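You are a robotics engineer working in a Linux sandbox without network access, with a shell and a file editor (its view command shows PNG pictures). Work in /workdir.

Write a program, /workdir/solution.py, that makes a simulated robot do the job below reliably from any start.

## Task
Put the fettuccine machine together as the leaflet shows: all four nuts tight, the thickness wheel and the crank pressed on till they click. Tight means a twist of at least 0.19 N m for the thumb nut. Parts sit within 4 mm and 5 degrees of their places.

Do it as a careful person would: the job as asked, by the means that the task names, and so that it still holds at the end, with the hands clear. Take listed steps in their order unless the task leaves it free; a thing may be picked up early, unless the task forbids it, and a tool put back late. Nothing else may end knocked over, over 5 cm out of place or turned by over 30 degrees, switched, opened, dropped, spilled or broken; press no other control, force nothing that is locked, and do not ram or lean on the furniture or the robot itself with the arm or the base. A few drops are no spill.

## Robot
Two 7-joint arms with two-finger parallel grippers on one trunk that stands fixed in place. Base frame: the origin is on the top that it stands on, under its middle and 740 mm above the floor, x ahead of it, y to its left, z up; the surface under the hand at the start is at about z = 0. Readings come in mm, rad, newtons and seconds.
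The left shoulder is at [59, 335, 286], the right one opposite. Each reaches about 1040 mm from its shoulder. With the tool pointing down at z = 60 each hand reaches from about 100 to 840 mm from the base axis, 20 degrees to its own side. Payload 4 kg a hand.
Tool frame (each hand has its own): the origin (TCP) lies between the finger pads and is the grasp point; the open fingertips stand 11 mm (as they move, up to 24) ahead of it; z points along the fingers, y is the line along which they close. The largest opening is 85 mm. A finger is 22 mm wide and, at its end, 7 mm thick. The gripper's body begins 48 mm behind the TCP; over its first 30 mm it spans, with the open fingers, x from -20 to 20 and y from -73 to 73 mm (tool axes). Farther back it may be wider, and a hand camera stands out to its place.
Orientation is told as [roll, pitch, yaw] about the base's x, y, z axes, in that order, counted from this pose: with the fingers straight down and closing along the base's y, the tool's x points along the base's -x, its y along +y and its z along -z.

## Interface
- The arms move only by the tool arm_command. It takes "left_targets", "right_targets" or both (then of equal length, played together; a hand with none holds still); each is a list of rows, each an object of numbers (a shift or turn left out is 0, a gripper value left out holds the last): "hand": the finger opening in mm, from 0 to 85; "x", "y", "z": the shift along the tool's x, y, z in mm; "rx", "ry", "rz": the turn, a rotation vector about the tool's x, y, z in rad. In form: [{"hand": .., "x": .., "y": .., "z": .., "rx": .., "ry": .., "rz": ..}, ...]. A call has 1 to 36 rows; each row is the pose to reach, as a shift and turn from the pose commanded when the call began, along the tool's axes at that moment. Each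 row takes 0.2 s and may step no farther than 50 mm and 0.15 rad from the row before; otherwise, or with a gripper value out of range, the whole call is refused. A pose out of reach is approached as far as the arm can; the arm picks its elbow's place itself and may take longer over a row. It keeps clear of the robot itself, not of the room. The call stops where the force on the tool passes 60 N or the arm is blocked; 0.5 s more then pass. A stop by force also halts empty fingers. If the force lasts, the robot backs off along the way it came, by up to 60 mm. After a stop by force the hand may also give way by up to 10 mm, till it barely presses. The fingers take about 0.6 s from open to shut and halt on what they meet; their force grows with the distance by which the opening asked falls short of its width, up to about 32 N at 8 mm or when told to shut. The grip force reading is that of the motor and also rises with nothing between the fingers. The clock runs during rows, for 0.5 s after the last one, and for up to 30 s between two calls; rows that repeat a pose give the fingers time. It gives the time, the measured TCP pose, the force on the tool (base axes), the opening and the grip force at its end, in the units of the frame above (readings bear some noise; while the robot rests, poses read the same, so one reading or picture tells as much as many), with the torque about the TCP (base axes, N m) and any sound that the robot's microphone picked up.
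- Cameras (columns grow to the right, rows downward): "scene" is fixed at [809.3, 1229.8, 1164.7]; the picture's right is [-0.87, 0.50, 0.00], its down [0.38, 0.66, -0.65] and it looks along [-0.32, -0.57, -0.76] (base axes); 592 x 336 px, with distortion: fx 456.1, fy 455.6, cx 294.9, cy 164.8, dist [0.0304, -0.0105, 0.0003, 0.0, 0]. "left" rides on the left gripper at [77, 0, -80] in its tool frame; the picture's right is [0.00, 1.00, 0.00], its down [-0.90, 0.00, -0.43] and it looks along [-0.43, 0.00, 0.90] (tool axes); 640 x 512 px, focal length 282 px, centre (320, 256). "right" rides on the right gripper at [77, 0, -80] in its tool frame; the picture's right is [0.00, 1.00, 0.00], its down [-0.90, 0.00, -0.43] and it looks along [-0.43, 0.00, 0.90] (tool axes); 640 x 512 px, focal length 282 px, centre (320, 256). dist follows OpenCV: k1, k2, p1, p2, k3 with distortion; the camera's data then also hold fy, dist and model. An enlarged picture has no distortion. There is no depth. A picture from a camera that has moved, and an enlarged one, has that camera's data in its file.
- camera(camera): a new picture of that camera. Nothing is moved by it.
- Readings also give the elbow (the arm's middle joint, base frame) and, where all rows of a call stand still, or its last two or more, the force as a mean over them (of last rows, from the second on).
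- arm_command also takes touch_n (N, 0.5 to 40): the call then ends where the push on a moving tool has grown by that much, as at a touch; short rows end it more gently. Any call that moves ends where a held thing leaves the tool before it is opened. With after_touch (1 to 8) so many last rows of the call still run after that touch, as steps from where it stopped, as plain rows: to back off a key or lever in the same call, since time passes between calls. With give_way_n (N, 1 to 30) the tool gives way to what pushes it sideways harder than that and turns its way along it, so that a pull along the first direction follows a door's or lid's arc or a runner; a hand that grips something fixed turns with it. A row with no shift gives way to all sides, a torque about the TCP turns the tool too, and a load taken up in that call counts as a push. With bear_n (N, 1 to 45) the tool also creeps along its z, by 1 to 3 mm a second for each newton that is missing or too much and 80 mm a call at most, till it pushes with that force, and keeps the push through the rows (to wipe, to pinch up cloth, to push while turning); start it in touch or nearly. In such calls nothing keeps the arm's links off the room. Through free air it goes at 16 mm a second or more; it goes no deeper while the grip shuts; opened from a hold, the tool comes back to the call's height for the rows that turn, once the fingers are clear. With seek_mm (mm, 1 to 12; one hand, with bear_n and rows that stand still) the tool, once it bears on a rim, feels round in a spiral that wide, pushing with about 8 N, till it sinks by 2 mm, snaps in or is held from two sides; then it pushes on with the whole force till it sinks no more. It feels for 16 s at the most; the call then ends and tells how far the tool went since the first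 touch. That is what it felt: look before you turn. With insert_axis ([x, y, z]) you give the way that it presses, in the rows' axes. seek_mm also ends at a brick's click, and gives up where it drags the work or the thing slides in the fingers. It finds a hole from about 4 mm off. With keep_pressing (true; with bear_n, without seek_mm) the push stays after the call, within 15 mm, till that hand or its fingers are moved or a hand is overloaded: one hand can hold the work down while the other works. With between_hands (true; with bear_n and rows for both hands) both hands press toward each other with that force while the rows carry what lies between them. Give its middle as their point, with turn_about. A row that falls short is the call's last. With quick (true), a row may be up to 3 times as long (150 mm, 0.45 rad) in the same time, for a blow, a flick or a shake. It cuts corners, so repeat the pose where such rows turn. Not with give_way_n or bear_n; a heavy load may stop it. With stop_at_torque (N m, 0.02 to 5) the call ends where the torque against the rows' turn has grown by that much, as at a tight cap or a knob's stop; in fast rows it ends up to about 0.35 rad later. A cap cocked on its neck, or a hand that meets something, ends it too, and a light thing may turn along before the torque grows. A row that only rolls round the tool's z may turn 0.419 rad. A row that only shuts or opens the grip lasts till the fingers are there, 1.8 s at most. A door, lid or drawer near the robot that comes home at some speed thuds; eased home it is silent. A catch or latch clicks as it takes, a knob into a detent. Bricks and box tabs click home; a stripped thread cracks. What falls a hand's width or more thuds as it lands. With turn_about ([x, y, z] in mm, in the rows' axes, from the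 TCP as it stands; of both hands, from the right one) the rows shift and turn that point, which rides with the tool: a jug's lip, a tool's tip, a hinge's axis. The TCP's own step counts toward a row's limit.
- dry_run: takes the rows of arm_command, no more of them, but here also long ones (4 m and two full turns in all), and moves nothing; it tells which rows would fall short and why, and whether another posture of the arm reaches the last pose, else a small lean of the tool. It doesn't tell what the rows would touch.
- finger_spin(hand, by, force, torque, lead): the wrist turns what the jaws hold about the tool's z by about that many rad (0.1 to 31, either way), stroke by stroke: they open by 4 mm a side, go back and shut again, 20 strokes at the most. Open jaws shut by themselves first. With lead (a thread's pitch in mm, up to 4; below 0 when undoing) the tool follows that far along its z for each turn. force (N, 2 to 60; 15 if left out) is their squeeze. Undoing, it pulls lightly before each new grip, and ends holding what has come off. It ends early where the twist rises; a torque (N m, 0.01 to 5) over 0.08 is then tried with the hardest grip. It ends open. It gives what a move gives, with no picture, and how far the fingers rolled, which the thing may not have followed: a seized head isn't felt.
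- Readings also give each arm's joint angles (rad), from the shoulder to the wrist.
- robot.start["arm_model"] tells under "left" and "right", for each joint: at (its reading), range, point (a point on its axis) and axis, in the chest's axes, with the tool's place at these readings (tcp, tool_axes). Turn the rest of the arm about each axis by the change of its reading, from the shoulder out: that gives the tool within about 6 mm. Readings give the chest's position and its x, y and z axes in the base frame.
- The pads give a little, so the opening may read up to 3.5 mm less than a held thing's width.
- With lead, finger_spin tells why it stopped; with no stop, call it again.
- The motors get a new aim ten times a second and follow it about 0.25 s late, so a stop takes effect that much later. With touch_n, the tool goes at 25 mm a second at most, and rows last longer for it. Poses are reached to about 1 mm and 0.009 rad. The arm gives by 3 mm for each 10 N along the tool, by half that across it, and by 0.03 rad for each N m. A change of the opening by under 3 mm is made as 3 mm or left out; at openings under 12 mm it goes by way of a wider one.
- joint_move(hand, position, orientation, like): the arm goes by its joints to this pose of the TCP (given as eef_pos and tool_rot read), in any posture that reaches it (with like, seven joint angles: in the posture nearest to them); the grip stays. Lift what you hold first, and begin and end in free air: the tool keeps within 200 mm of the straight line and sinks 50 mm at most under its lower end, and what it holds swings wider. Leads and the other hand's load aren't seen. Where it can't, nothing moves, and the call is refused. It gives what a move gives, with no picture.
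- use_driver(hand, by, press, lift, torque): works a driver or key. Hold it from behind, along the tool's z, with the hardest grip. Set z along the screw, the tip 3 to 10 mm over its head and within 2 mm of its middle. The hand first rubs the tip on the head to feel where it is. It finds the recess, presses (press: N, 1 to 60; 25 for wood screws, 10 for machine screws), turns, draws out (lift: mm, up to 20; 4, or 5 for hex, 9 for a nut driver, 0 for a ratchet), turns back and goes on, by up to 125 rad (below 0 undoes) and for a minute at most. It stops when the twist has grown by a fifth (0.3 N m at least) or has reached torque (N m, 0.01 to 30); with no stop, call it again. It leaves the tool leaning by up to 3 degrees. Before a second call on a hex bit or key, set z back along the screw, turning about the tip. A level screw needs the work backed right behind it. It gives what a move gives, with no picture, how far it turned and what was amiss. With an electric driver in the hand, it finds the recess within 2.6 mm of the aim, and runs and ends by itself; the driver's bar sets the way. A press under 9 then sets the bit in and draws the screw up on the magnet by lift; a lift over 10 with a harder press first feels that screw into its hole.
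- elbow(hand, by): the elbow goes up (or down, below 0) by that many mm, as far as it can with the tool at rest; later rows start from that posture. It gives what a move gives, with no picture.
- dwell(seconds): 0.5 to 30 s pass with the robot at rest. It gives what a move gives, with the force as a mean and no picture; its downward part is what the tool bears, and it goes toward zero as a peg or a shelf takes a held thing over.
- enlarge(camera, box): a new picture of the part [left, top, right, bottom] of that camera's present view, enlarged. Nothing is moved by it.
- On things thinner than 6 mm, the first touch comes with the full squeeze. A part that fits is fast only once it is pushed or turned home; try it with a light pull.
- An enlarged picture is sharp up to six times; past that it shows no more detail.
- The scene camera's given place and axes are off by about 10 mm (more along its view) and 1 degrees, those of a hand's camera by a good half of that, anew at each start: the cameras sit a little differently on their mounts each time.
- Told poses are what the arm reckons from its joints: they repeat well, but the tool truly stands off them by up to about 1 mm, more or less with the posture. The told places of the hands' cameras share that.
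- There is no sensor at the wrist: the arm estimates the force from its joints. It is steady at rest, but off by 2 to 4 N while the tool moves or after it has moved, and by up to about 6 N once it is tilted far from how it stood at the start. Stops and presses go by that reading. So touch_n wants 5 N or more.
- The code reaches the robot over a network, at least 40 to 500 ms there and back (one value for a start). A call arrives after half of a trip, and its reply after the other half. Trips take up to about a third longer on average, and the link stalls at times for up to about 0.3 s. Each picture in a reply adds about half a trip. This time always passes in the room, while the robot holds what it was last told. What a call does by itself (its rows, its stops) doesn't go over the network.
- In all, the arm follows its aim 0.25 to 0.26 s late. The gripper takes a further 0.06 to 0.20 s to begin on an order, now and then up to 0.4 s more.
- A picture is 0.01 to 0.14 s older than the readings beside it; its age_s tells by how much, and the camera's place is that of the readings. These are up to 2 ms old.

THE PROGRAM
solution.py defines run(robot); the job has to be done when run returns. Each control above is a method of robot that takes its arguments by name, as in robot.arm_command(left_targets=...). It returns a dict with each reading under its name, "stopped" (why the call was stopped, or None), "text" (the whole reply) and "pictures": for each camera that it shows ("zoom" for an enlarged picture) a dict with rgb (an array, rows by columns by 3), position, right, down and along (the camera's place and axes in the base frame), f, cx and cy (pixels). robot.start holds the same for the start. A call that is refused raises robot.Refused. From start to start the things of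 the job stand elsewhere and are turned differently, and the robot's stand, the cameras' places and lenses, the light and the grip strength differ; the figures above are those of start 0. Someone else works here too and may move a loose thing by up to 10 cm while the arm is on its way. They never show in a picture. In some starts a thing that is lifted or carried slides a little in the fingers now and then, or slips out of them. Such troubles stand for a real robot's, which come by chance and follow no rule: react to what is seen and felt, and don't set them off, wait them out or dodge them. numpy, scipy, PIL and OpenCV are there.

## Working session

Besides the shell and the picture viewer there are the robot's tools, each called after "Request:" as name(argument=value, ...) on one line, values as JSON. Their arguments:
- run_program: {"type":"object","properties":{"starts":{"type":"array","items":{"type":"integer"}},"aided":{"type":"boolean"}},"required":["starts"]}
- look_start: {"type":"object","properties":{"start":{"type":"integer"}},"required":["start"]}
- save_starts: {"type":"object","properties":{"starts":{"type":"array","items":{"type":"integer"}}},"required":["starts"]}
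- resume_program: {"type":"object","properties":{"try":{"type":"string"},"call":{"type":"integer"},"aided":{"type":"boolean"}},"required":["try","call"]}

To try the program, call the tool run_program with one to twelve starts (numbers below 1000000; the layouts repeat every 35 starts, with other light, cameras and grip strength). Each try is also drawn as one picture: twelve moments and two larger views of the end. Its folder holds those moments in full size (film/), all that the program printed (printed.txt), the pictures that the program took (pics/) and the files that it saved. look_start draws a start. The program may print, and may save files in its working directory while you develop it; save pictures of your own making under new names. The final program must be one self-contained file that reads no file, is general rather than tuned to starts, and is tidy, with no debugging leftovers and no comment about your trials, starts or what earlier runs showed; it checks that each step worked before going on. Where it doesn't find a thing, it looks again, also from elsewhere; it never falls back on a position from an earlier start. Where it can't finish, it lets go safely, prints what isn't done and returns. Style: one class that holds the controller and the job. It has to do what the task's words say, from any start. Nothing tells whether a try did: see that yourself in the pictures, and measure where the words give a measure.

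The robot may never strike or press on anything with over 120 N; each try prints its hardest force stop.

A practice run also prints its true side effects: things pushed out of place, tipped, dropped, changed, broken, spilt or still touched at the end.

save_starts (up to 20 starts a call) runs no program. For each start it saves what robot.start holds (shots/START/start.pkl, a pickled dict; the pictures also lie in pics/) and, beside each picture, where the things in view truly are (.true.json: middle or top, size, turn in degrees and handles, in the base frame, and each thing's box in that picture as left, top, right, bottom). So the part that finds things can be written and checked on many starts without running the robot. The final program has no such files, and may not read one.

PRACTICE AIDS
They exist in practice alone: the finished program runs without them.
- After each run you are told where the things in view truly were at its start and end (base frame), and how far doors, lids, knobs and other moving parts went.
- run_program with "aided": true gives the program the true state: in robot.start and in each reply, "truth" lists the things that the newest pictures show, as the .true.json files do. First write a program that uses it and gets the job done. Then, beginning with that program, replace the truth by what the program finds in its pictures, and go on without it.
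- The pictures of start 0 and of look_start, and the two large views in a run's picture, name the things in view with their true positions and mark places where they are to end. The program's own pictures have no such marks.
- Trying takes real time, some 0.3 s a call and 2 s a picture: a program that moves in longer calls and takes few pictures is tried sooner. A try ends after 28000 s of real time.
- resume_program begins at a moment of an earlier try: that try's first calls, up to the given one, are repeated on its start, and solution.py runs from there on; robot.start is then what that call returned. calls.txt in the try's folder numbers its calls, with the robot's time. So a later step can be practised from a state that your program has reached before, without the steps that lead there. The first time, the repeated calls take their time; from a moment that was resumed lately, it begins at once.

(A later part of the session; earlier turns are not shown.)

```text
                                                                                                                                                                                                                                                                                                                                                                                                                                                                                                                                                                                                                                                                                                                                                                                                                                                                                                                                                                                                                                                                                                                                                                                                                                                                                                                                                                                                                                                                         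                                                                                                                                                                                                                                                                                                                                                                                                                                                                                                                                                                                                                                                                                                                                                                                                                                                                                                                                                                                                                       
thumb nut: the fingers did not close on it as meant | The machine is put together.

start 5: the program ran to its end; ended at 2472 s after 800 calls; force stops 1, the hardest at 60 N; side effects: none; picture: runs/033_start5/film.png
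truly, at the start (base frame, mm): pasta machine frame middle [416.0, 339.0, 75.0], turned 70.0 degrees; long grooved roller middle [363.0, 8.0, 24.0], turned 166.0 degrees; short grooved roller middle [454.0, -19.0, 24.0], turned 166.0 degrees; smooth roller middle [407.0, -11.0, 24.0], turned 166.0 degrees; smooth roller middle [314.0, 4.0, 24.0], turned 166.0 degrees; scraper comb middle [275.0, 10.0, 32.0], turned 81.0 degrees; feed chute middle [215.0, 20.0, 51.0], turned 81.0 degrees; flour dish middle [294.0, 722.0, 13.0], turned 89.0 degrees; bearing bar middle [308.0, 544.0, 11.0], turned 89.0 degrees; bearing bar middle [309.0, 599.0, 11.0], turned 89.0 degrees; thumb nut middle [431.0, 542.0, 13.0], turned 89.0 degrees; thumb nut middle [432.0, 597.0, 13.0], turned 89.0 degrees; thumb nut middle [483.0, 541.0, 13.0], turned 89.0 degrees; thumb nut middle [484.0, 596.0, 13.0], turned 89.0 degrees; thickness wheel middle [438.0, 788.0, 14.0], turned -138.0 degrees; hand crank middle [452.0, 687.0, 14.0], turned 179.0 degrees
truly, at the end (base frame, mm): pasta machine frame middle [352.0, 312.0, 75.0], turned 85.0 degrees; long grooved roller middle [395.0, 341.0, 102.0], turned 176.0 degrees; short grooved roller middle [369.0, 331.0, 102.0], turned -6.0 degrees; smooth roller middle [313.0, 337.0, 102.0], turned 175.0 degrees; smooth roller middle [339.0, 335.0, 102.0], turned 175.0 degrees; scraper comb middle [415.0, 328.0, 110.0], turned 85.0 degrees; feed chute middle [214.0, 20.0, 51.0], turned 81.0 degrees; flour dish middle [354.0, 333.0, 21.0], turned 85.0 degrees; bearing bar middle [361.0, 419.0, 132.0], turned -95.0 degrees; bearing bar middle [345.0, 246.0, 132.0], turned 84.0 degrees; thumb nut middle [266.0, 254.0, 147.0], turned 137.0 degrees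; thumb nut middle [425.0, 239.0, 147.0], turned 139.0 degrees; thumb nut middle [-93.0, -384.0, 13.0], turned -114.0 degrees; thumb nut middle [282.0, 427.0, 147.0], turned 139.0 degrees; thickness wheel middle [438.0, 788.0, 14.0], turned -138.0 degrees; hand crank middle [452.0, 687.0, 14.0], turned 179.0 degrees
                                                                                                                                                                                                                                                                                                                                                                                                                                                                                                                                                                                                                                                                                                                                                                                                                                                                                                                                                                                                                                                                                                                                                                                                                                                                                                                                                                                                                                                                                                                                                                                                                                                                                                                                                                                                                                                                      
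the fingers do not get at it | thumb nut: the fingers do not get at it | thumb nut: the fingers do not get at it | thumb nut: stopped in row 6 (left hand): the force on the tool passed  | thumb nut: the fingers do not get at it | thumb nut: stopped in row 16 (left hand): the arm was blocked (upper a | thumb nut: the fingers do not get at it | thumb nut: the fingers do not get at it | thumb nut: the fingers do not get at it | thumb nut: the fingers do not get at it | thumb nut: the fingers do not get at it | thumb nut: the fingers do not get at it | thumb nut: the fingers do not get at it | Stopped: the thumb nut could not be fitted. | Not fitted: thumb nut, thickness wheel, feed chute, crank

start 20: the program ran to its end; ended at 2207 s after 673 calls; force stops 0; side effects: none; picture: runs/033_start20/film.png
truly, at the start (base frame, mm): pasta machine frame middle [365.0, 297.0, 75.0], turned 72.0 degrees; long grooved roller middle [327.0, -40.0, 24.0], turned 164.0 degrees; short grooved roller middle [416.0, -71.0, 24.0], turned 163.0 degrees; smooth roller middle [370.0, -62.0, 24.0], turned 163.0 degrees; smooth roller middle [278.0, -42.0, 24.0], turned 163.0 degrees; scraper comb middle [239.0, -34.0, 32.0], turned 78.0 degrees; feed chute middle [180.0, -21.0, 51.0], turned 78.0 degrees; flour dish middle [240.0, 671.0, 13.0], turned 89.0 degrees; bearing bar middle [255.0, 494.0, 11.0], turned 89.0 degrees; bearing bar middle [256.0, 549.0, 11.0], turned 89.0 degrees; thumb nut middle [378.0, 492.0, 13.0], turned 89.0 degrees; thumb nut middle [379.0, 547.0, 13.0], turned 89.0 degrees; thumb nut middle [430.0, 492.0, 13.0], turned 89.0 degrees; thumb nut middle [431.0, 547.0, 13.0], turned 89.0 degrees; thickness wheel middle [388.0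, 718.0, 14.0], turned 53.0 degrees; hand crank middle [398.0, 637.0, 14.0], turned 179.0 degrees
truly, at the end (base frame, mm): pasta machine frame middle [349.0, 294.0, 75.0], turned 85.0 degrees; long grooved roller middle [393.0, 322.0, 102.0], turned -5.0 degrees; short grooved roller middle [366.0, 314.0, 102.0], turned 176.0 degrees; smooth roller middle [311.0, 319.0, 102.0], turned 176.0 degrees; smooth roller middle [336.0, 316.0, 102.0], turned 176.0 degrees; scraper comb middle [413.0, 309.0, 110.0], turned 85.0 degrees; feed chute middle [260.0, 323.0, 141.0], turned 85.0 degrees; flour dish middle [351.0, 316.0, 21.0], turned 85.0 degrees; bearing bar middle [343.0, 228.0, 132.0], turned 85.0 degrees; bearing bar middle [359.0, 401.0, 132.0], turned 85.0 degrees; thumb nut middle [423.0, 221.0, 147.0], turned 139.0 degrees; thumb nut middle [279.0, 409.0, 147.0], turned 140.0 degrees; thumb nut middle [264.0, 236.0, 147.0], turned 138.0 degrees; thumb nut middle [439.0, 394.0, 147.0], turned 137.0 degrees; thickness wheel middle [340.0, 194.0, 135.0], turned 138.0 degrees; hand crank middle [405.0, 452.0, 67.0], turned 180.0 degrees
 machine is put together.
                                                                                                                                                                                                                                                                                                                                                                                                                                                                                                                                                                                                                                                                                                                                                                                                                                                                                                                                                                                                                                                                                                                                                                                                                                                    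                                                                                                                                                                                                                                                                                                                                                                                                                                                                                                                                                                                                                                                                                                                                                                                                                                                                                                                                                                                                                                                                                                                                                                                                                                            
bearing bar: it does not sit in its place | The machine is put together.

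start 23: the program ran to its end; ended at 2483 s after 733 calls; force stops 0; side effects: none; picture: runs/033_start23/film.png
truly, at the start (base frame, mm): pasta machine frame middle [424.0, 329.0, 75.0], turned 81.0 degrees; long grooved roller middle [370.0, 0.0, 24.0], turned 162.0 degrees; short grooved roller middle [459.0, -33.0, 24.0], turned 161.0 degrees; smooth roller middle [413.0, -22.0, 24.0], turned 161.0 degrees; smooth roller middle [322.0, 0.0, 24.0], turned 161.0 degrees; scraper comb middle [283.0, 9.0, 32.0], turned 76.0 degrees; feed chute middle [224.0, 23.0, 51.0], turned 76.0 degrees; flour dish middle [290.0, 722.0, 13.0], turned 90.0 degrees; bearing bar middle [307.0, 545.0, 11.0], turned 90.0 degrees; bearing bar middle [307.0, 600.0, 11.0], turned 90.0 degrees; thumb nut middle [430.0, 545.0, 13.0], turned 90.0 degrees; thumb nut middle [430.0, 600.0, 13.0], turned 90.0 degrees; thumb nut middle [482.0, 545.0, 13.0], turned 90.0 degrees; thumb nut middle [482.0, 600.0, 13.0], turned 90.0 degrees; thickness wheel middle [470.0, 765.0, 14.0], turned 90.0 degrees; hand crank middle [448.0, 690.0, 14.0], turned 180.0 degrees
truly, at the end (base frame, mm): pasta machine frame middle [340.0, 314.0, 75.0], turned 91.0 degrees; long grooved roller middle [380.0, 347.0, 102.0], turned 1.0 degrees; short grooved roller middle [355.0, 335.0, 102.0], turned 0.0 degrees; smooth roller middle [299.0, 334.0, 102.0], turned -179.0 degrees; smooth roller middle [325.0, 334.0, 102.0], turned -177.0 degrees; scraper comb middle [402.0, 336.0, 110.0], turned 92.0 degrees; feed chute middle [248.0, 332.0, 141.0], turned 91.0 degrees; flour dish middle [340.0, 335.0, 21.0], turned 91.0 degrees; bearing bar middle [342.0, 247.0, 132.0],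 turned 91.0 degrees; bearing bar middle [338.0, 421.0, 132.0], turned 91.0 degrees; thumb nut middle [262.0, 246.0, 147.0], turned 133.0 degrees; thumb nut middle [422.0, 250.0, 147.0], turned 117.0 degrees; thumb nut middle [257.0, 420.0, 147.0], turned 117.0 degrees; thumb nut middle [417.0, 424.0, 147.0], turned 132.0 degrees; thickness wheel middle [343.0, 213.0, 135.0], turned -178.0 degrees; hand crank middle [377.0, 477.0, 67.0], turned -13.0 degrees
                                                                                                                                                                                                                                                                                                                                                                                                                                                                                                                                                                                                                                                                                                                                                                                                                                                                                                                                                                                                                                                                                                                                                                                                                                                                                                                                                                                                                                                                                                                                                                                                                                                                                                                                                                                                                                                                                                                                                                                                                 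                                                                                                                                                                                                                                                                                                                                                                                                                   
thumb nut: it does not go in | thumb nut: it does not go in | thumb nut: it does not go in | thickness wheel: it does not go in | The machine is put together.

start 25: the program ran to its end; ended at 2257 s after 676 calls; force stops 0; side effects: none; picture: runs/033_start25/film.png
truly, at the start (base frame, mm): pasta machine frame middle [387.0, 328.0, 75.0], turned -26.0 degrees; long grooved roller middle [368.0, 15.0, 24.0], turned 173.0 degrees; short grooved roller middle [461.0, -1.0, 24.0], turned 172.0 degrees; smooth roller middle [414.0, 1.0, 24.0], turned 172.0 degrees; smooth roller middle [320.0, 6.0, 24.0], turned 172.0 degrees; scraper comb middle [280.0, 8.0, 32.0], turned 87.0 degrees; feed chute middle [220.0, 11.0, 51.0], turned 87.0 degrees; flour dish middle [290.0, 722.0, 13.0], turned 90.0 degrees; bearing bar middle [307.0, 545.0, 11.0], turned 90.0 degrees; bearing bar middle [307.0, 600.0, 11.0], turned 90.0 degrees; thumb nut middle [430.0, 545.0, 13.0], turned 90.0 degrees; thumb nut middle [430.0, 600.0, 13.0], turned 90.0 degrees; thumb nut middle [482.0, 545.0, 13.0], turned 90.0 degrees; thumb nut middle [482.0, 600.0, 13.0], turned 90.0 degrees; thickness wheel middle [443.0, 790.0, 14.0], turned -5.0 degrees; hand crank middle [448.0, 690.0, 14.0], turned 180.0 degrees
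truly, at the end (base frame, mm): pasta machine frame middle [343.0, 309.0, 75.0], turned 89.0 degrees; long grooved roller middle [385.0, 339.0, 102.0], turned -1.0 degrees; short grooved roller middle [358.0, 330.0, 102.0], turned -180.0 degrees; smooth roller middle [302.0, 330.0, 102.0], turned 180.0 degrees; smooth roller middle [328.0, 330.0, 102.0], turned 180.0 degrees; scraper comb middle [405.0, 327.0, 110.0], turned 89.0 degrees; feed chute middle [252.0, 331.0, 141.0], turned 89.0 degrees; flour dish middle [343.0, 330.0, 21.0], turned 88.0 degrees; bearing bar middle [346.0, 416.0, 132.0], turned -91.0 degrees; bearing bar middle [342.0, 243.0, 132.0], turned 89.0 degrees; thumb nut middle [425.0, 415.0, 147.0], turned 139.0 degrees; thumb nut middle [421.0, 241.0, 147.0], turned 127.0 degrees; thumb nut middle [265.0, 418.0, 147.0], turned 141.0 degrees; thumb nut middle [261.0, 244.0, 147.0], turned 138.0 degrees; thickness wheel middle [340.0, 208.0, 135.0], turned 74.0 degrees; hand crank middle [388.0, 469.0, 67.0], turned -177.0 degrees
  0.2] TRUE-EST [-0.5 -2.  -0.8] tilt 90
The machine is put together.
                                                                                                                                                                                                                                                                                                                                                                                                                                                                                                                                                                                                                                                                                                                                                                                                                                                                                                                                                                                                                                                                                                                                                                                                                                                                                                        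                                                                                                                                                                                                                                                                                                                                                                                                                                                                                                                                                                                                                                                                                                                                                                                                                                                                                                                                                                                                                                                                                                                                                                                        
The machine is put together.

start 27: the program ran to its end; ended at 2137 s after 678 calls; force stops 0; side effects: none; picture: runs/033_start27/film.png
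truly, at the start (base frame, mm): pasta machine frame middle [292.0, 293.0, 75.0], turned -46.0 degrees; long grooved roller middle [343.0, -47.0, 24.0], turned 165.0 degrees; short grooved roller middle [433.0, -75.0, 24.0], turned 164.0 degrees; smooth roller middle [387.0, -67.0, 24.0], turned 164.0 degrees; smooth roller middle [294.0, -49.0, 24.0], turned 164.0 degrees; scraper comb middle [255.0, -42.0, 32.0], turned 79.0 degrees; feed chute middle [195.0, -31.0, 51.0], turned 79.0 degrees; flour dish middle [240.0, 672.0, 13.0], turned 90.0 degrees; bearing bar middle [257.0, 495.0, 11.0], turned 90.0 degrees; bearing bar middle [257.0, 550.0, 11.0], turned 90.0 degrees; thumb nut middle [380.0, 495.0, 13.0], turned 90.0 degrees; thumb nut middle [380.0, 550.0, 13.0], turned 90.0 degrees; thumb nut middle [432.0, 495.0, 13.0], turned 90.0 degrees; thumb nut middle [432.0, 550.0, 13.0], turned 90.0 degrees; thickness wheel middle [344.0, 726.0, 14.0], turned -163.0 degrees; hand crank middle [398.0, 640.0, 14.0], turned 180.0 degrees
truly, at the end (base frame, mm): pasta machine frame middle [349.0, 261.0, 75.0], turned 85.0 degrees; long grooved roller middle [393.0, 289.0, 102.0], turned -5.0 degrees; short grooved roller middle [365.0, 281.0, 102.0], turned -5.0 degrees; smooth roller middle [310.0, 285.0, 102.0], turned 176.0 degrees; smooth roller middle [336.0, 283.0, 102.0], turned 176.0 degrees; scraper comb middle [413.0, 276.0, 110.0], turned 85.0 degrees; feed chute middle [260.0, 289.0, 141.0], turned 85.0 degrees; flour dish middle [351.0, 281.0, 21.0], turned 85.0 degrees; bearing bar middle [357.0, 368.0, 132.0], turned 85.0 degrees; bearing bar middle [343.0, 195.0, 132.0], turned 85.0 degrees; thumb nut middle [423.0, 188.0, 147.0], turned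 142.0 degrees; thumb nut middle [278.0, 375.0, 147.0], turned 141.0 degrees; thumb nut middle [264.0, 202.0, 147.0], turned 139.0 degrees; thumb nut middle [438.0, 362.0, 147.0], turned 153.0 degrees; thickness wheel middle [341.0, 160.0, 135.0], turned -78.0 degrees; hand crank middle [403.0, 419.0, 67.0], turned 177.0 degrees
  0.1] TRUE-EST [-0.2 -1.3 -1. ] tilt 90
The machine is put together.
                                                                                                                                                                                                                                                                                                                                                                                                                                                                                                                                                                                                                                                                                                                                                                                                                                                                                                                                                                                                                                                                                                                                                                                                                                                                                                                                                                                                                                                                                                                                                                                                                                                                                                                                                                                                                                                                                                                                                                                                                                                                               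                                                                                                                                                                                                                                                                                                                                                                                                                 
The machine is put together.

start 28: the program ran to its end; ended at 2182 s after 666 calls; force stops 0; side effects: none; picture: runs/033_start28/film.png
truly, at the start (base frame, mm): pasta machine frame middle [316.0, 338.0, 75.0], turned -40.0 degrees; long grooved roller middle [375.0, 19.0, 24.0], turned 176.0 degrees; short grooved roller middle [469.0, 8.0, 24.0], turned 175.0 degrees; smooth roller middle [422.0, 8.0, 24.0], turned 175.0 degrees; smooth roller middle [328.0, 7.0, 24.0], turned 175.0 degrees; scraper comb middle [288.0, 7.0, 32.0], turned 90.0 degrees; feed chute middle [228.0, 6.0, 51.0], turned 90.0 degrees; flour dish middle [290.0, 722.0, 13.0], turned 90.0 degrees; bearing bar middle [307.0, 545.0, 11.0], turned 90.0 degrees; bearing bar middle [307.0, 600.0, 11.0], turned 90.0 degrees; thumb nut middle [430.0, 545.0, 13.0], turned 90.0 degrees; thumb nut middle [430.0, 600.0, 13.0], turned 90.0 degrees; thumb nut middle [482.0, 545.0, 13.0], turned 90.0 degrees; thumb nut middle [482.0, 600.0, 13.0], turned 90.0 degrees; thickness wheel middle [404.0, 838.0, 10.0], turned -102.0 degrees; hand crank middle [448.0, 690.0, 14.0], turned 180.0 degrees
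truly, at the end (base frame, mm): pasta machine frame middle [342.0, 307.0, 75.0], turned 89.0 degrees; long grooved roller middle [384.0, 338.0, 102.0], turned -1.0 degrees; short grooved roller middle [357.0, 328.0, 102.0], turned -1.0 degrees; smooth roller middle [328.0, 329.0, 102.0], turned -180.0 degrees; smooth roller middle [302.0, 330.0, 102.0], turned -180.0 degrees; scraper comb middle [405.0, 326.0, 110.0], turned 89.0 degrees; feed chute middle [251.0, 329.0, 141.0], turned 89.0 degrees; flour dish middle [344.0, 328.0, 21.0], turned 89.0 degrees; bearing bar middle [345.0, 415.0, 132.0], turned 89.0 degrees; bearing bar middle [342.0, 242.0, 132.0], turned 89.0 degrees; thumb nut middle [261.0, 243.0, 147.0], turned 135.0 degrees; thumb nut middle [264.0, 417.0, 147.0], turned 135.0 degrees; thumb nut middle [421.0, 240.0, 147.0], turned 136.0 degrees; thumb nut middle [424.0, 414.0, 147.0], turned 120.0 degrees; thickness wheel middle [341.0, 206.0, 135.0], turned -14.0 degrees; hand crank middle [386.0, 469.0, 67.0], turned -4.0 degrees
 -0. ] TRUE-EST [-1.  -0.4 -1.5] tilt 90
The machine is put together.
                                                                                                                                                                                                                                                                                                                                                                                                                                                                                                                                                                                                                                                                                                                                                                                                                                                                                                                                                                                                                                                                                                                                                                                                                                                                                                          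                                                                                                                                                                                                                                                                                                                                                                                                                                                                                                                                                                                                                                                                                                                                                                                                                                                                                                                                                                                                                                                                                                                                                                                      
The machine is put together.

start 29: the program ran to its end; ended at 2039 s after 669 calls; force stops 0; side effects: none; picture: runs/033_start29/film.png
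truly, at the start (base frame, mm): pasta machine frame middle [362.0, 345.0, 75.0], turned -32.0 degrees; long grooved roller middle [365.0, 34.0, 24.0], turned 174.0 degrees; short grooved roller middle [458.0, 20.0, 24.0], turned 173.0 degrees; smooth roller middle [411.0, 21.0, 24.0], turned 173.0 degrees; smooth roller middle [317.0, 24.0, 24.0], turned 173.0 degrees; scraper comb middle [277.0, 25.0, 32.0], turned 89.0 degrees; feed chute middle [217.0, 26.0, 51.0], turned 89.0 degrees; flour dish middle [290.0, 722.0, 13.0], turned 90.0 degrees; bearing bar middle [307.0, 545.0, 11.0], turned 90.0 degrees; bearing bar middle [307.0, 600.0, 11.0], turned 90.0 degrees; thumb nut middle [430.0, 545.0, 13.0], turned 90.0 degrees; thumb nut middle [430.0, 600.0, 13.0], turned 90.0 degrees; thumb nut middle [482.0, 545.0, 13.0], turned 90.0 degrees; thumb nut middle [482.0, 600.0, 13.0], turned 90.0 degrees; thickness wheel middle [321.0, 840.0, 10.0], turned 133.0 degrees; hand crank middle [448.0, 690.0, 14.0], turned 180.0 degrees
truly, at the end (base frame, mm): pasta machine frame middle [345.0, 317.0, 75.0], turned 86.0 degrees; long grooved roller middle [388.0, 347.0, 102.0], turned -4.0 degrees; short grooved roller middle [361.0, 336.0, 102.0], turned -5.0 degrees; smooth roller middle [306.0, 341.0, 102.0], turned 178.0 degrees; smooth roller middle [332.0, 337.0, 102.0], turned 177.0 degrees; scraper comb middle [409.0, 333.0, 110.0], turned 86.0 degrees; feed chute middle [255.0, 342.0, 141.0], turned 86.0 degrees; flour dish middle [346.0, 337.0, 21.0], turned 86.0 degrees; bearing bar middle [342.0, 251.0, 132.0], turned 86.0 degrees; bearing bar middle [352.0, 424.0, 132.0], turned 86.0 degrees; thumb nut middle [421.0, 246.0, 147.0], turned 142.0 degrees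; thumb nut middle [272.0, 430.0, 147.0], turned 143.0 degrees; thumb nut middle [261.0, 256.0, 147.0], turned 127.0 degrees; thumb nut middle [432.0, 420.0, 147.0], turned 128.0 degrees; thickness wheel middle [339.0, 216.0, 135.0], turned -139.0 degrees; hand crank middle [396.0, 477.0, 67.0], turned 178.0 degrees
 -0.1] TRUE-EST [-1.  -0.6 -1. ] tilt 90
The machine is put together.
                                                                                                                                                                                                                                                                                                                                                                                                                                                                                                                                                                                                                                                                                                                                                                                                                                                                                                                                                                                                                                                                                                                                                                                                                                                                                                                                                                                                                                                                                                                                                                                                                                                                                                                                                                                                                                                                                                                                                                                                                                                                                            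                                                                                                                                                                                                                                                                                                                                                                                                    
The machine is put together.

start 31: the program ran to its end; ended at 2108 s after 665 calls; force stops 0; side effects: none; picture: runs/033_start31/film.png
truly, at the start (base frame, mm): pasta machine frame middle [370.0, 342.0, 75.0], turned 98.0 degrees; long grooved roller middle [364.0, 40.0, 24.0], turned 171.0 degrees; short grooved roller middle [457.0, 21.0, 24.0], turned 170.0 degrees; smooth roller middle [410.0, 25.0, 24.0], turned 170.0 degrees; smooth roller middle [317.0, 33.0, 24.0], turned 170.0 degrees; scraper comb middle [277.0, 36.0, 32.0], turned 85.0 degrees; feed chute middle [216.0, 41.0, 51.0], turned 85.0 degrees; flour dish middle [290.0, 722.0, 13.0], turned 90.0 degrees; bearing bar middle [307.0, 545.0, 11.0], turned 90.0 degrees; bearing bar middle [307.0, 600.0, 11.0], turned 90.0 degrees; thumb nut middle [430.0, 545.0, 13.0], turned 90.0 degrees; thumb nut middle [430.0, 600.0, 13.0], turned 90.0 degrees; thumb nut middle [482.0, 545.0, 13.0], turned 90.0 degrees; thumb nut middle [482.0, 600.0, 13.0], turned 90.0 degrees; thickness wheel middle [433.0, 789.0, 14.0], turned 121.0 degrees; hand crank middle [448.0, 690.0, 14.0], turned 180.0 degrees
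truly, at the end (base frame, mm): pasta machine frame middle [343.0, 325.0, 75.0], turned 88.0 degrees; long grooved roller middle [386.0, 355.0, 102.0], turned -2.0 degrees; short grooved roller middle [359.0, 345.0, 102.0], turned 179.0 degrees; smooth roller middle [303.0, 347.0, 102.0], turned 179.0 degrees; smooth roller middle [329.0, 347.0, 102.0], turned 179.0 degrees; scraper comb middle [407.0, 344.0, 110.0], turned 88.0 degrees; feed chute middle [253.0, 348.0, 141.0], turned 88.0 degrees; flour dish middle [344.0, 345.0, 21.0], turned 88.0 degrees; bearing bar middle [341.0, 258.0, 132.0], turned -92.0 degrees; bearing bar middle [348.0, 432.0, 132.0], turned 88.0 degrees; thumb nut middle [427.0, 430.0, 147.0], turned 138.0 degrees; thumb nut middle [421.0, 256.0, 147.0], turned 140.0 degrees; thumb nut middle [267.0, 435.0, 147.0], turned 126.0 degrees; thumb nut middle [261.0, 262.0, 147.0], turned 138.0 degrees; thickness wheel middle [340.0, 224.0, 135.0], turned -137.0 degrees; hand crank middle [390.0, 485.0, 67.0], turned 179.0 degrees
machine is put together.
                                                                                                                                                                                                                                                                                                                                                                                                                                                                                                                                                                                                                                                                                                                                                                                                                                                                                                                                                                                                                                                                                                                                                                                                                                                                                                                                                     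                                                                                                                                                                                                                                                                                                                                                                                                                                                                                                                                                                                                                                                                                                                                                                                                                                                                                                                                                                                                                                                                                                                                           
bearing bar: it slipped out of the fingers | The machine is put together.

start 33: the program ran to its end; ended at 8674 s after 1880 calls; force stops 0; side effects: none; picture: runs/033_start33/film.png
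truly, at the start (base frame, mm): pasta machine frame middle [347.0, 343.0, 75.0], turned -127.0 degrees; long grooved roller middle [381.0, 21.0, 24.0], turned 174.0 degrees; short grooved roller middle [475.0, 7.0, 24.0], turned 174.0 degrees; smooth roller middle [428.0, 8.0, 24.0], turned 174.0 degrees; smooth roller middle [334.0, 10.0, 24.0], turned 174.0 degrees; scraper comb middle [294.0, 11.0, 32.0], turned 89.0 degrees; feed chute middle [233.0, 13.0, 51.0], turned 89.0 degrees; flour dish middle [290.0, 722.0, 13.0], turned 90.0 degrees; bearing bar middle [307.0, 564.0, 11.0], turned 91.0 degrees; bearing bar middle [307.0, 600.0, 11.0], turned 90.0 degrees; thumb nut middle [430.0, 545.0, 13.0], turned 90.0 degrees; thumb nut middle [430.0, 600.0, 13.0], turned 90.0 degrees; thumb nut middle [482.0, 545.0, 13.0], turned 90.0 degrees; thumb nut middle [482.0, 600.0, 13.0], turned 90.0 degrees; thickness wheel middle [440.0, 789.0, 14.0], turned 141.0 degrees; hand crank middle [448.0, 690.0, 14.0], turned 180.0 degrees
truly, at the end (base frame, mm): pasta machine frame middle [329.0, 318.0, 75.0], turned 96.0 degrees; long grooved roller middle [367.0, 355.0, 102.0], turned -174.0 degrees; short grooved roller middle [342.0, 341.0, 102.0], turned 5.0 degrees; smooth roller middle [286.0, 336.0, 102.0], turned -174.0 degrees; smooth roller middle [312.0, 338.0, 102.0], turned -174.0 degrees; scraper comb middle [388.0, 346.0, 110.0], turned 96.0 degrees; feed chute middle [230.0, 324.0, 31.0], turned 106.0 degrees; flour dish middle [327.0, 340.0, 21.0], turned 95.0 degrees; bearing bar middle [336.0, 252.0, 132.0], turned 96.0 degrees; bearing bar middle [317.0, 425.0, 132.0], turned 96.0 degrees; thumb nut middle [255.0, 245.0, 147.0], turned 131.0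 degrees; thumb nut middle [238.0, 418.0, 147.0], turned 146.0 degrees; thumb nut middle [415.0, 261.0, 147.0], turned 146.0 degrees; thumb nut middle [398.0, 434.0, 147.0], turned 132.0 degrees; thickness wheel middle [339.0, 218.0, 135.0], turned -125.0 degrees; hand crank middle [448.0, 690.0, 14.0], turned 180.0 degrees
                                                                                                                                                                                                                                                                                                                                                                                                                                                                                                                                                                                                                                                                                                                                                                                                                                                                                                                                                                                                                                                                                                                                                                                                                                                                                                                                                                                                                                                                                                                                                                                                                                                                                                                                                                                                                                                                                            
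bearing bar: it does not go in | thumb nut: the fingers did not close on it as meant | thumb nut: it does not go in | feed chute: it does not sit in its place | feed chute: the fingers do not get at it | feed chute: the fingers do not get at it | feed chute: the fingers do not get at it | feed chute: the fingers do not get at it | feed chute: the fingers do not get at it | feed chute: the fingers do not get at it | feed chute: the fingers do not get at it | feed chute: it is not to be seen | feed chute: it is not to be seen | feed chute: it is not to be seen | feed chute: it is not to be seen | Stopped: the feed chute could not be fitted. | Not fitted: feed chute, crank
```

```bash
cd /workdir; for s in 0 3 4 5 20 23 25 27 28 29 31 33; do echo $s $(ls -lt --time-style=full-iso runs/033_start$s | sed -n 2p | awk '{print $7}') $(ls -ltr --time-style=full-iso runs/033_start$s | sed -n 2p | awk '{print $7}'); done; cat tools/log.sh; nproc
```

```text
0 22:55:19.883427120 00:00:00.000000000
3 22:59:44.515415235 00:00:00.000000000
4 23:01:36.179410221 00:00:00.000000000
5 22:59:41.899415353 00:00:00.000000000
20 22:52:58.099433487 00:00:00.000000000
23 23:00:33.619413030 00:00:00.000000000
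25 22:56:18.219424500 00:00:00.000000000
27 22:52:03.591435935 00:00:00.000000000
28 22:53:54.903430936 00:00:00.000000000
29 22:49:44.231442193 00:00:00.000000000
31 22:50:46.619439392 00:00:00.000000000
33 02:04:10.674918267 00:00:00.000000000
#!/bin/bash
# log.sh NNN S from [to] : lines of the printed log between marks
f=/workdir/runs/$1_start$2/printed.txt
awk -v a="== MARK $3" -v b="== MARK ${4:-zz}" 'index($0,a)==1{p=1} index($0,b)==1{p=0} p' $f | grep -v '^-----' | sed -e 's/ (the readings are from after the.*\[/ [/; s/ (the readings.*//; s/  */ /g; s/TRUE-EST/T/; s/-0\. /0 /g; s/0\. /0 /g' | cut -c1-150
2
```

```bash
cd /workdir && for s in 3 5; do echo "=== $s"; awk '/MARK 11/{p=1} p' runs/033_start$s/printed.txt | cut -c1-190 | head -32; done
```

```text
=== 3
== MARK 11 thumb nut call 511 t 1699.8
  v084 spot thumb nut 0.53 [493.3 661.6  15.5] [ 69.5 -70.  -69.3] TRUE-EST [-213.6 -237.6  131.6] tilt 0
  v085 spot thumb nut 0.41 [475.7 659.7   9.3] [25.9 25.2 85.9] TRUE-EST [-209.4 -235.6  130.4] tilt 0
  v086 spot thumb nut 0.35 [476.5 660.6   8.6] [27.3 22.5 76.6] TRUE-EST [-210.1 -235.7  131.1] tilt 0
  v087 spot thumb nut 0.69 [425.2 371.5  26.6] [74.3 71.  64.8] TRUE-EST [ -12.9 -129.1  121.1] tilt 0
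  v088 spot thumb nut 0.40 [419.2 269.5  26.3] [71.1 64.7 65.7] TRUE-EST [ -6.9 -26.7 120.6] tilt 0
  v089 spot thumb nut 0.41 [419.  264.1  26.4] [71.1 64.  65.3] TRUE-EST [ -6.6 -21.2 120.4] tilt 0
  v090 spot thumb nut 0.57 [475.  658.7  15.2] [68.8 71.  70.3] TRUE-EST [-212.7 -234.9  131.9] tilt 0
thumb nut: the fingers do not get at it
  v091 spot thumb nut 0.58 [474.6 658.9  14.4] [68.3 66.8 69.4] TRUE-EST [-212.3 -234.7  132.3] tilt 0
thumb nut: the fingers do not get at it
  v092 spot thumb nut 0.39 [405.2 703.   15.5] [70.6 70.3 68.4] TRUE-EST [-142.9 -278.9  131.7] tilt 0
  v093 spot thumb nut 0.47 [491.7 660.   14.9] [ 63.8 -73.9 -76.4] TRUE-EST [-212.1 -237.3  131.8] tilt 0
  v094 spot thumb nut 0.34 [440.2 770.7  20.6] [180.   0.   0.] TRUE-EST [-169.2 -346.7  135.1] tilt 0
  v095 spot thumb nut 0.65 [496.5 658.3  14.6] [ 70.2 -71.5 -69.1] TRUE-EST [-216.8 -234.5  132.7] tilt 0
  [588] feel left 4.2 overturn [0.1, -3.2, 8.5]
thumb nut: it did not lie the right way up
  v096 spot thumb nut 0.39 [438.9 770.6  20.9] [180.  -0.   0.] TRUE-EST [-167.9 -346.6  134.8] tilt 0
  v097 spot thumb nut 0.26 [529.3 576.3  15.3] [ 74.2 -62.3 -61.6] TRUE-EST [-249.8 -150.8  131.8] tilt 0
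  v098 spot thumb nut 0.29 [437.8 772.4  15.6] [89.3 -8.  -8.1] TRUE-EST [-165.2 -339.9  131.3] tilt 0
  v099 spot thumb nut 0.70 [425.5 371.7  26.6] [74.2 70.9 64.9] TRUE-EST [ -13.1 -129.2  121.2] tilt 0
  v100 spot thumb nut 0.40 [419.3 264.7  26.7] [69.6 69.1 68.9] TRUE-EST [ -7.  -22.7 120.3] tilt 0
  v101 spot thumb nut 0.16 [422.5 205.6  31.3] [-180.    0.    0.] TRUE-EST [ -1.5  36.4 124.4] tilt 0
  v102 spot thumb nut 0.32 [440.1 769.5  20.9] [-180.    0.   -0.] TRUE-EST [-169.  -345.5  134.8] tilt 0
  v103 spot thumb nut 0.56 [ 92.1 749.3  15.1] [  2.5 126.6 125.6] TRUE-EST [ 178.5 -333.9  131.9] tilt 0
  v104 spot thumb nut 0.45 [ 81.6 835.1  15.2] [66.3 70.1 72.6] TRUE-EST [ 180.7 -411.5  131.5] tilt 0
  v105 spot thumb nut 0.61 [-20.4 866.2  15.2] [89.6 -3.1 -3.1] TRUE-EST [ 292.  -433.5  131.7] tilt 0
  v106 spot thumb nut 0.38 [107.9 448.6  15. ] [87.2  9.4  9.9] TRUE-EST [161.2 -16.1 131.7] tilt 0
  v107 spot thumb nut 0.57 [417.1 208.5  26.8] [75.5 69.5 63.4] TRUE-EST [ -4.7  34.2 121. ] tilt 0
thumb nut: the fingers do not get at it
  v108 found frame [345.7 332.7] 86.8
  v109 spot thumb nut 0.29 [422.  392.9 135.9] [180.  -0.   0.] TRUE-EST [  -1.  -150.9   19.8] tilt 0
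=== 5
== MARK 11 thumb nut call 523 t 1853.6
  v087 spot thumb nut 0.52 [473.4 658.3  15.2] [70.9 65.3 66.1] TRUE-EST [-200.1 -230.6  131.7] tilt 0
  v088 spot thumb nut 0.34 [436.7 787.6  20.8] [180.  -0.   0.] TRUE-EST [-154.7 -360.6  134.9] tilt 0
  v089 spot thumb nut 0.21 [392.  512.4  15.3] [88.9  3.3  3.4] TRUE-EST [-110.6  -76.8  131.6] tilt 0
  v090 spot thumb nut 0.59 [477.2 654.4  14.5] [68.6 67.6 69.3] TRUE-EST [-203.9 -227.3  132.2] tilt 0
thumb nut: the fingers do not get at it
  v091 spot thumb nut 0.48 [477. 654.  15.] [66.4 68.7 72.1] TRUE-EST [-203.7 -227.3  131.6] tilt 0
  v092 spot thumb nut 0.34 [477.  656.5   8.8] [27.2 22.6 76.8] TRUE-EST [-199.6 -228.7  130.9] tilt 0
  v093 spot thumb nut 0.50 [473.4 658.2  15.4] [70.9 64.8 65.9] TRUE-EST [-200.1 -230.4  131.5] tilt 0
  v094 spot thumb nut 0.35 [475.4 654.6   8.9] [25.  26.6 90.9] TRUE-EST [-198.1 -227.8  130.8] tilt 0
  v095 spot thumb nut 0.60 [477.3 654.5  15.2] [70.1 68.8 68.3] TRUE-EST [-204.  -227.3  131.9] tilt 0
thumb nut: the fingers do not get at it
  v096 spot thumb nut 0.26 [432.  769.2  15.3] [  8.3 123.2 123.4] TRUE-EST [-151.2 -350.8  131.7] tilt 0
  v097 spot thumb nut 0.49 [494.  657.   14.9] [ 66.1 -69.8 -72.8] TRUE-EST [-203.3 -230.4  131.8] tilt 0
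  v098 spot thumb nut 0.36 [436.3 788.   20.6] [180.  -0.   0.] TRUE-EST [-154.3 -361.   135.1] tilt 0
  v099 spot thumb nut 0.28 [494.2 655.2   8.2] [ 26.5 -24.  -81.6] TRUE-EST [-207.5 -227.8  131.5] tilt 0
  v100 spot thumb nut 0.51 [103.  759.   15.4] [ 18.  118.8 117.3] TRUE-EST [ 176.4 -340.4  131.7] tilt 0
  v101 spot thumb nut 0.52 [134.8 843.   14.2] [ 63.7 -69.9 -75.2] TRUE-EST [ 155.8 -416.8  132.2] tilt 0
   [609] STOP arm_command stopped in row 6 (left hand): the force on the tool passed its limit at 60 N (the readings are from after the  [ 86.3 848.5 192.1]
thumb nut: stopped in row 6 (left hand): the force on the tool passed its limit at 60 N (the readings are from after the stop); the commanded pose is now the measured one
  v102 spot thumb nut 0.53 [ 18.6 878.2  14.6] [ 20.1 114.6 118. ] TRUE-EST [ 260.4 -459.4  132.1] tilt 0
thumb nut: the fingers do not get at it
  v103 spot thumb nut 0.61 [ 75.4 792.8  15.7] [73.4 64.1 63.2] TRUE-EST [ 198.  -364.6  131.4] tilt 0
  [630] feel left 1.6 overturn [3.4, 0.7, 3.8]
   [633] STOP arm_command stopped in row 16 (left hand): the arm was blocked (upper arm on something outside); the commanded pose is now [ 70.4 797.1  65.5]
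thumb nut: stopped in row 16 (left hand): the arm was blocked (upper arm on something outside); the commanded pose is now the measured one
  v104 spot thumb nut 0.38 [-59.1 833.   20.4] [180.   0.   0.] TRUE-EST [ 341.1 -406.   135.3] tilt 0
  v105 spot thumb nut 0.34 [493.5 655.9  15.1] [ 63.5 -75.1 -77. ] TRUE-EST [-202.9 -230.3  131.7] tilt 0
  v106 spot thumb nut 0.16 [206.8 602.3  15.3] [ 71.8 -64.5 -64.9] TRUE-EST [  83.8 -174.3  131.7] tilt 0
  v107 spot thumb nut 0.18 [267.1 818.5  20.7] [180.  -0.   0.] TRUE-EST [  14.9 -391.5  135. ] tilt 0
  v108 spot thumb nut 0.25 [281.  514.2  14.9] [89.8 -0.4 -0.4] TRUE-EST [  1.1 -78.5 132. ] tilt 0
  v109 spot thumb nut 0.32 [494.5 654.4   8.5] [ 25.  -26.6 -90.3] TRUE-EST [-207.8 -227.7  131.2] tilt 0
```

```bash
cd /workdir; tools/log.sh 033 3 08 11; echo =======; tools/log.sh 033 5 08 11
```

```text
== MARK 08 thumb nut call 312 t 630.9
 v058 spot thumb nut 0.81 [429.6 599.8 2.9] [ 0 0 -0.] T [0.4 0.2 1.4] tilt 0
 hover [ 0.3 0.1 0.7 0 0 0 ] z 3.7 ['0.79', '0.64']
 v060 hand 0.45 [ 2.7 0.2 -1.7 -0.1 0 0 ] T [ 0.4 -2.5 1.9] tilt 1 NOM [-0.3 -0.2 -0.1]
 v061 hand 0.52 [ 0.2 0.2 0.7 -0.1 0 0 ] T [ 0.9 -0.3 0.1] tilt 1 NOM [ 0 -0.7 -0.8]
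 v062 inspect thumb nut 0.79 [ 0.1 0.9 4. -0.1 -0.1 0 ] T [-0.3 0.6 5.3] tilt 0
 [350] STOP finger_spin the twist at the wrist rose to the torque asked for [421.4 242. 168.7]
 tighten False [177.0] [150.0] calls 8
 v063 inspect thumb nut 0.82 [ 0.1 0 0 0.1 0.1 0 ] T [0 0.7 -0.9] tilt 0
 tighten True [150.0] [139.0] calls 6
== MARK 09 thumb nut call 362 t 947.9
 v064 spot thumb nut 0.73 [481.6 543.9 2.8] [ 0 0 0.] T [0.4 1.1 1.5] tilt 0
 hover [ 0.2 1.2 1.8 0 0 0 ] z 4.5 ['0.47', '0.68']
 v066 hand 0.45 [ 0 0.3 -0.5 -0.1 0 0 ] T [ 0.1 0.1 -0.2] tilt 0 NOM [-0.2 0.2 0.7]
 v067 hand 0.44 [ 2.9 0.3 -3.5 -0.1 0 0 ] T [-0.4 -2.8 3.2] tilt 0 NOM [0 0.5 0.3]
 [388] feel left 2.3 lower [1.0, -2.4, 6.6]
 [389] SOUND ['heard: thud']
 v068 inspect thumb nut 0.11 [ 0.7 0.3 0.2 -0.2 0.3 0 ] T [ 150.4 -182.2 -0.9] tilt 0
thumb nut: it does not sit in its place
 v069 spot thumb nut 0.31 [422.6 392.7 118.3] [0 0 -0.] T [ -1.6 -150.7 20 ] tilt 0
 v070 spot thumb nut 0.48 [257.6 339.3 26.3] [71.5 64.7 65.3] T [154.8 -96.4 120.7] tilt 0
 v071 spot thumb nut 0.29 [137. 452.6 3.4] [ 0 0 0.] T [293. 92.4 0.9] tilt 0
 v072 spot thumb nut 0.81 [481.7 599.9 2.6] [0 0 0.] T [0.3 0.1 1.7] tilt 0
 hover [ 0.3 0 1.1 0 0 0 ] z 3.7 ['0.79', '0.70']
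 v074 hand 0.49 [ 3. 0.2 -2.8 0 0 0 ] T [ 0.4 -2.5 2.2] tilt 0 NOM [-0.5 -0.3 0.6]
 v075 hand 0.45 [ 3. 0.2 -3.1 0 0 0 ] T [ 0.5 -2.8 2.4] tilt 0 NOM [-0.2 -0.4 0.7]
 [433] feel left 1.6 lower [0.7, 1.8, 3.4]
 v076 inspect thumb nut 0.80 [-0.1 1.6 1.8 -0.4 0 0 ] T [0.3 0.2 5.1] tilt 0
 [447] STOP finger_spin the twist at the wrist rose to the torque asked for [270.8 424.3 165.1]
 tighten False [175.0] [142.0] calls 8
 v077 inspect thumb nut 0.84 [-0.2 -0.1 -0.3 0.1 0.1 0 ] T [ 0.5 0 -1. ] tilt 0
 tighten True [142.0] [138.0] calls 6
== MARK 10 thumb nut call 459 t 1370.6
 v078 spot thumb nut 0.83 [429. 544.5 2.8] [0 0 0.] T [1. 0.5 1.5] tilt 0
 hover [ 0.6 0.3 1.7 0 0 0 ] z 4.5 ['0.82', '0.65']
 v080 hand 0.49 [ 2.9 0.2 -3.6 0 0 0 ] T [ 0.1 -2.1 3. ] tilt 0 NOM [-0.8 0 0.6]
 v081 hand 0.51 [ 3. 0.1 -2.9 0 0 0 ] T [ 0.2 -1.6 2.5] tilt 0 NOM [-1.4 -0.2 0.4]
 [485] feel left 2.0 lower [-1.0, 2.4, 6.6]
 v082 inspect thumb nut 0.78 [0 1.8 2. -0.4 0.1 0 ] T [0.5 0.9 5.2] tilt 0
 [499] STOP finger_spin the twist at the wrist rose to the torque asked for [261.2 250.9 162.9]
 tighten False [177.0] [152.0] calls 8
 v083 inspect thumb nut 0.80 [ 0.2 0.2 -0.2 0 -0.1 0 ] T [-0.4 0 -1. ] tilt 0
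 tighten True [152.0] [139.0] calls 6
=======
== MARK 08 thumb nut call 311 t 699.6
 v058 spot thumb nut 0.69 [430.3 596.3 3.1] [ 0 0 -0.] T [1.7 0.7 1.2] tilt 0
 hover [ 0.5 0.3 1.3 0 0 0 ] z 4.5 ['0.66', '0.47']
 v060 hand 0.45 [ 2.9 0 -3.4 0 0 0 ] T [ 0.8 -3.8 3.2] tilt 0 NOM [ 0.9 -1.1 0.2]
 v061 hand 0.45 [ 0.1 0.1 0 0 0 0 ] T [ 1.2 -0.2 0.1] tilt 0 NOM [0 -1.1 -0.1]
 [334] feel left 1.5 aim [1.9, -0.7, 0.3]
 v062 inspect thumb nut 0.72 [-0.1 1. 4. -0.1 -0.1 0 ] T [0.1 0.2 5.3] tilt 0
 [349] STOP finger_spin the twist at the wrist rose to the torque asked for [424.6 239.6 167. ]
 tighten False [174.0] [142.0] calls 8
 v063 inspect thumb nut 0.75 [ 0.2 0.2 0 0.1 0.1 0 ] T [ 0.3 0.4 -0.9] tilt 0
 tighten True [142.0] [139.0] calls 6
== MARK 09 thumb nut call 361 t 1029.5
 v064 spot thumb nut 0.61 [481.7 540.1 3. ] [0 0 0.] T [1.3 0.9 1.3] tilt 0
 hover [-0.1 0.5 1.3 0 0 0 ] z 4.3 ['0.57', '0.46']
 v066 hand 0.40 [ 2.9 0 -3.1 0 0 0 ] T [ 0.8 -2.9 3.4] tilt 1 NOM [-0.1 -1.1 -0.3]
 v067 hand 0.37 [ 2.9 0 -3. 0 0 0 ] T [ 0.3 -2.1 2.8] tilt 0 NOM [-0.8 -0.4 0.3]
 [387] feel left 1.9 lower [1.1, 1.0, 5.5]
 [388] SOUND ['heard: thud']
 v068 inspect thumb nut 0.10 [ 0.4 0.3 0.1 -0.2 0.2 0 ] T [ 149.1 115.3 -135. ] tilt 0
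thumb nut: it does not sit in its place
 v069 spot thumb nut 0.60 [420 364.9 129.9] [69.9 66. 67.4] T [ -3.6 -125.4 16.9] tilt 0
thumb nut: the fingers do not get at it
 v070 found frame [353.1 332.5] 84.5
 v071 spot thumb nut 0.61 [420.1 364.3 129.8] [69.6 65.8 67.6] T [ -3.8 -124.8 16.9] tilt 0
thumb nut: the fingers do not get at it
 v072 found frame [353.1 332.5] 84.5
 v073 spot thumb nut 0.20 [431.5 390.2 117.8] [0 0 0.] T [ -6.5 -151.2 20.5] tilt 0
 v074 spot thumb nut 0.01 [230.9 246.2 8.3] [32.7 0 0 ] T [194.1 -2.5 131.4] tilt 0
 v075 spot thumb nut 0.69 [482.6 595.5 2.8] [0 0 0.] T [1.4 0.5 1.5] tilt 0
 hover [ 0.4 0.3 0.9 0 0 0 ] z 3.8 ['0.62', '0.51']
 v077 hand 0.36 [ 0 0.1 -0.2 -0.1 0 0 ] T [ 1. -0.8 0.4] tilt 1 NOM [ 0.6 -0.9 -0.2]
 v078 hand 0.33 [0 0.2 -0.5 -0.1 0 0 ] T [1. 0 0.4] tilt 1 NOM [-0.1 -0.8 0.1]
 v079 inspect thumb nut 0.75 [-0.4 1.4 1.6 -0.3 0 0 ] T [0.4 0.3 5.1] tilt 0
 [459] STOP finger_spin the twist at the wrist rose to the torque asked for [281.2 427.1 162.8]
 tighten False [174.0] [154.0] calls 8
 v080 inspect thumb nut 0.78 [ 0.1 0 -0.3 0.1 0 0 ] T [ 0.3 0.9 -1.1] tilt 0
 tighten True [154.0] [138.0] calls 6
== MARK 10 thumb nut call 471 t 1516.9
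 v081 spot thumb nut 0.66 [429.1 541.3 3.1] [0 0 -0.] T [1.9 0.7 1.2] tilt 0
 hover [ 0.4 0.3 1.3 0 0 0 ] z 4.4 ['0.65', '0.52']
 v083 hand 0.47 [ 3. 0 -3. 0 0 0.] T [-0.1 -2.8 2.2] tilt 0 NOM [-0.1 -0.2 0.8]
 v084 hand 0.44 [ 3. -0.1 -2.6 0 0 0 ] T [ 1. -3.1 2. ] tilt 0 NOM [0 -1.4 0.6]
 [497] feel left 1.8 lower [1.2, 4.1, 7.5]
 v085 inspect thumb nut 0.75 [-0.2 1.6 1.6 -0.3 0 0 ] T [1. 0.1 5.3] tilt 0
 [511] STOP finger_spin the twist at the wrist rose to the torque asked for [265.2 254.5 162.8]
 tighten False [173.0] [142.0] calls 8
 v086 inspect thumb nut 0.77 [-0.1 0.1 -0.3 0.1 0.1 0 ] T [ 0.9 0.4 -0.9] tilt 0
 tighten True [142.0] [137.0] calls 6
```

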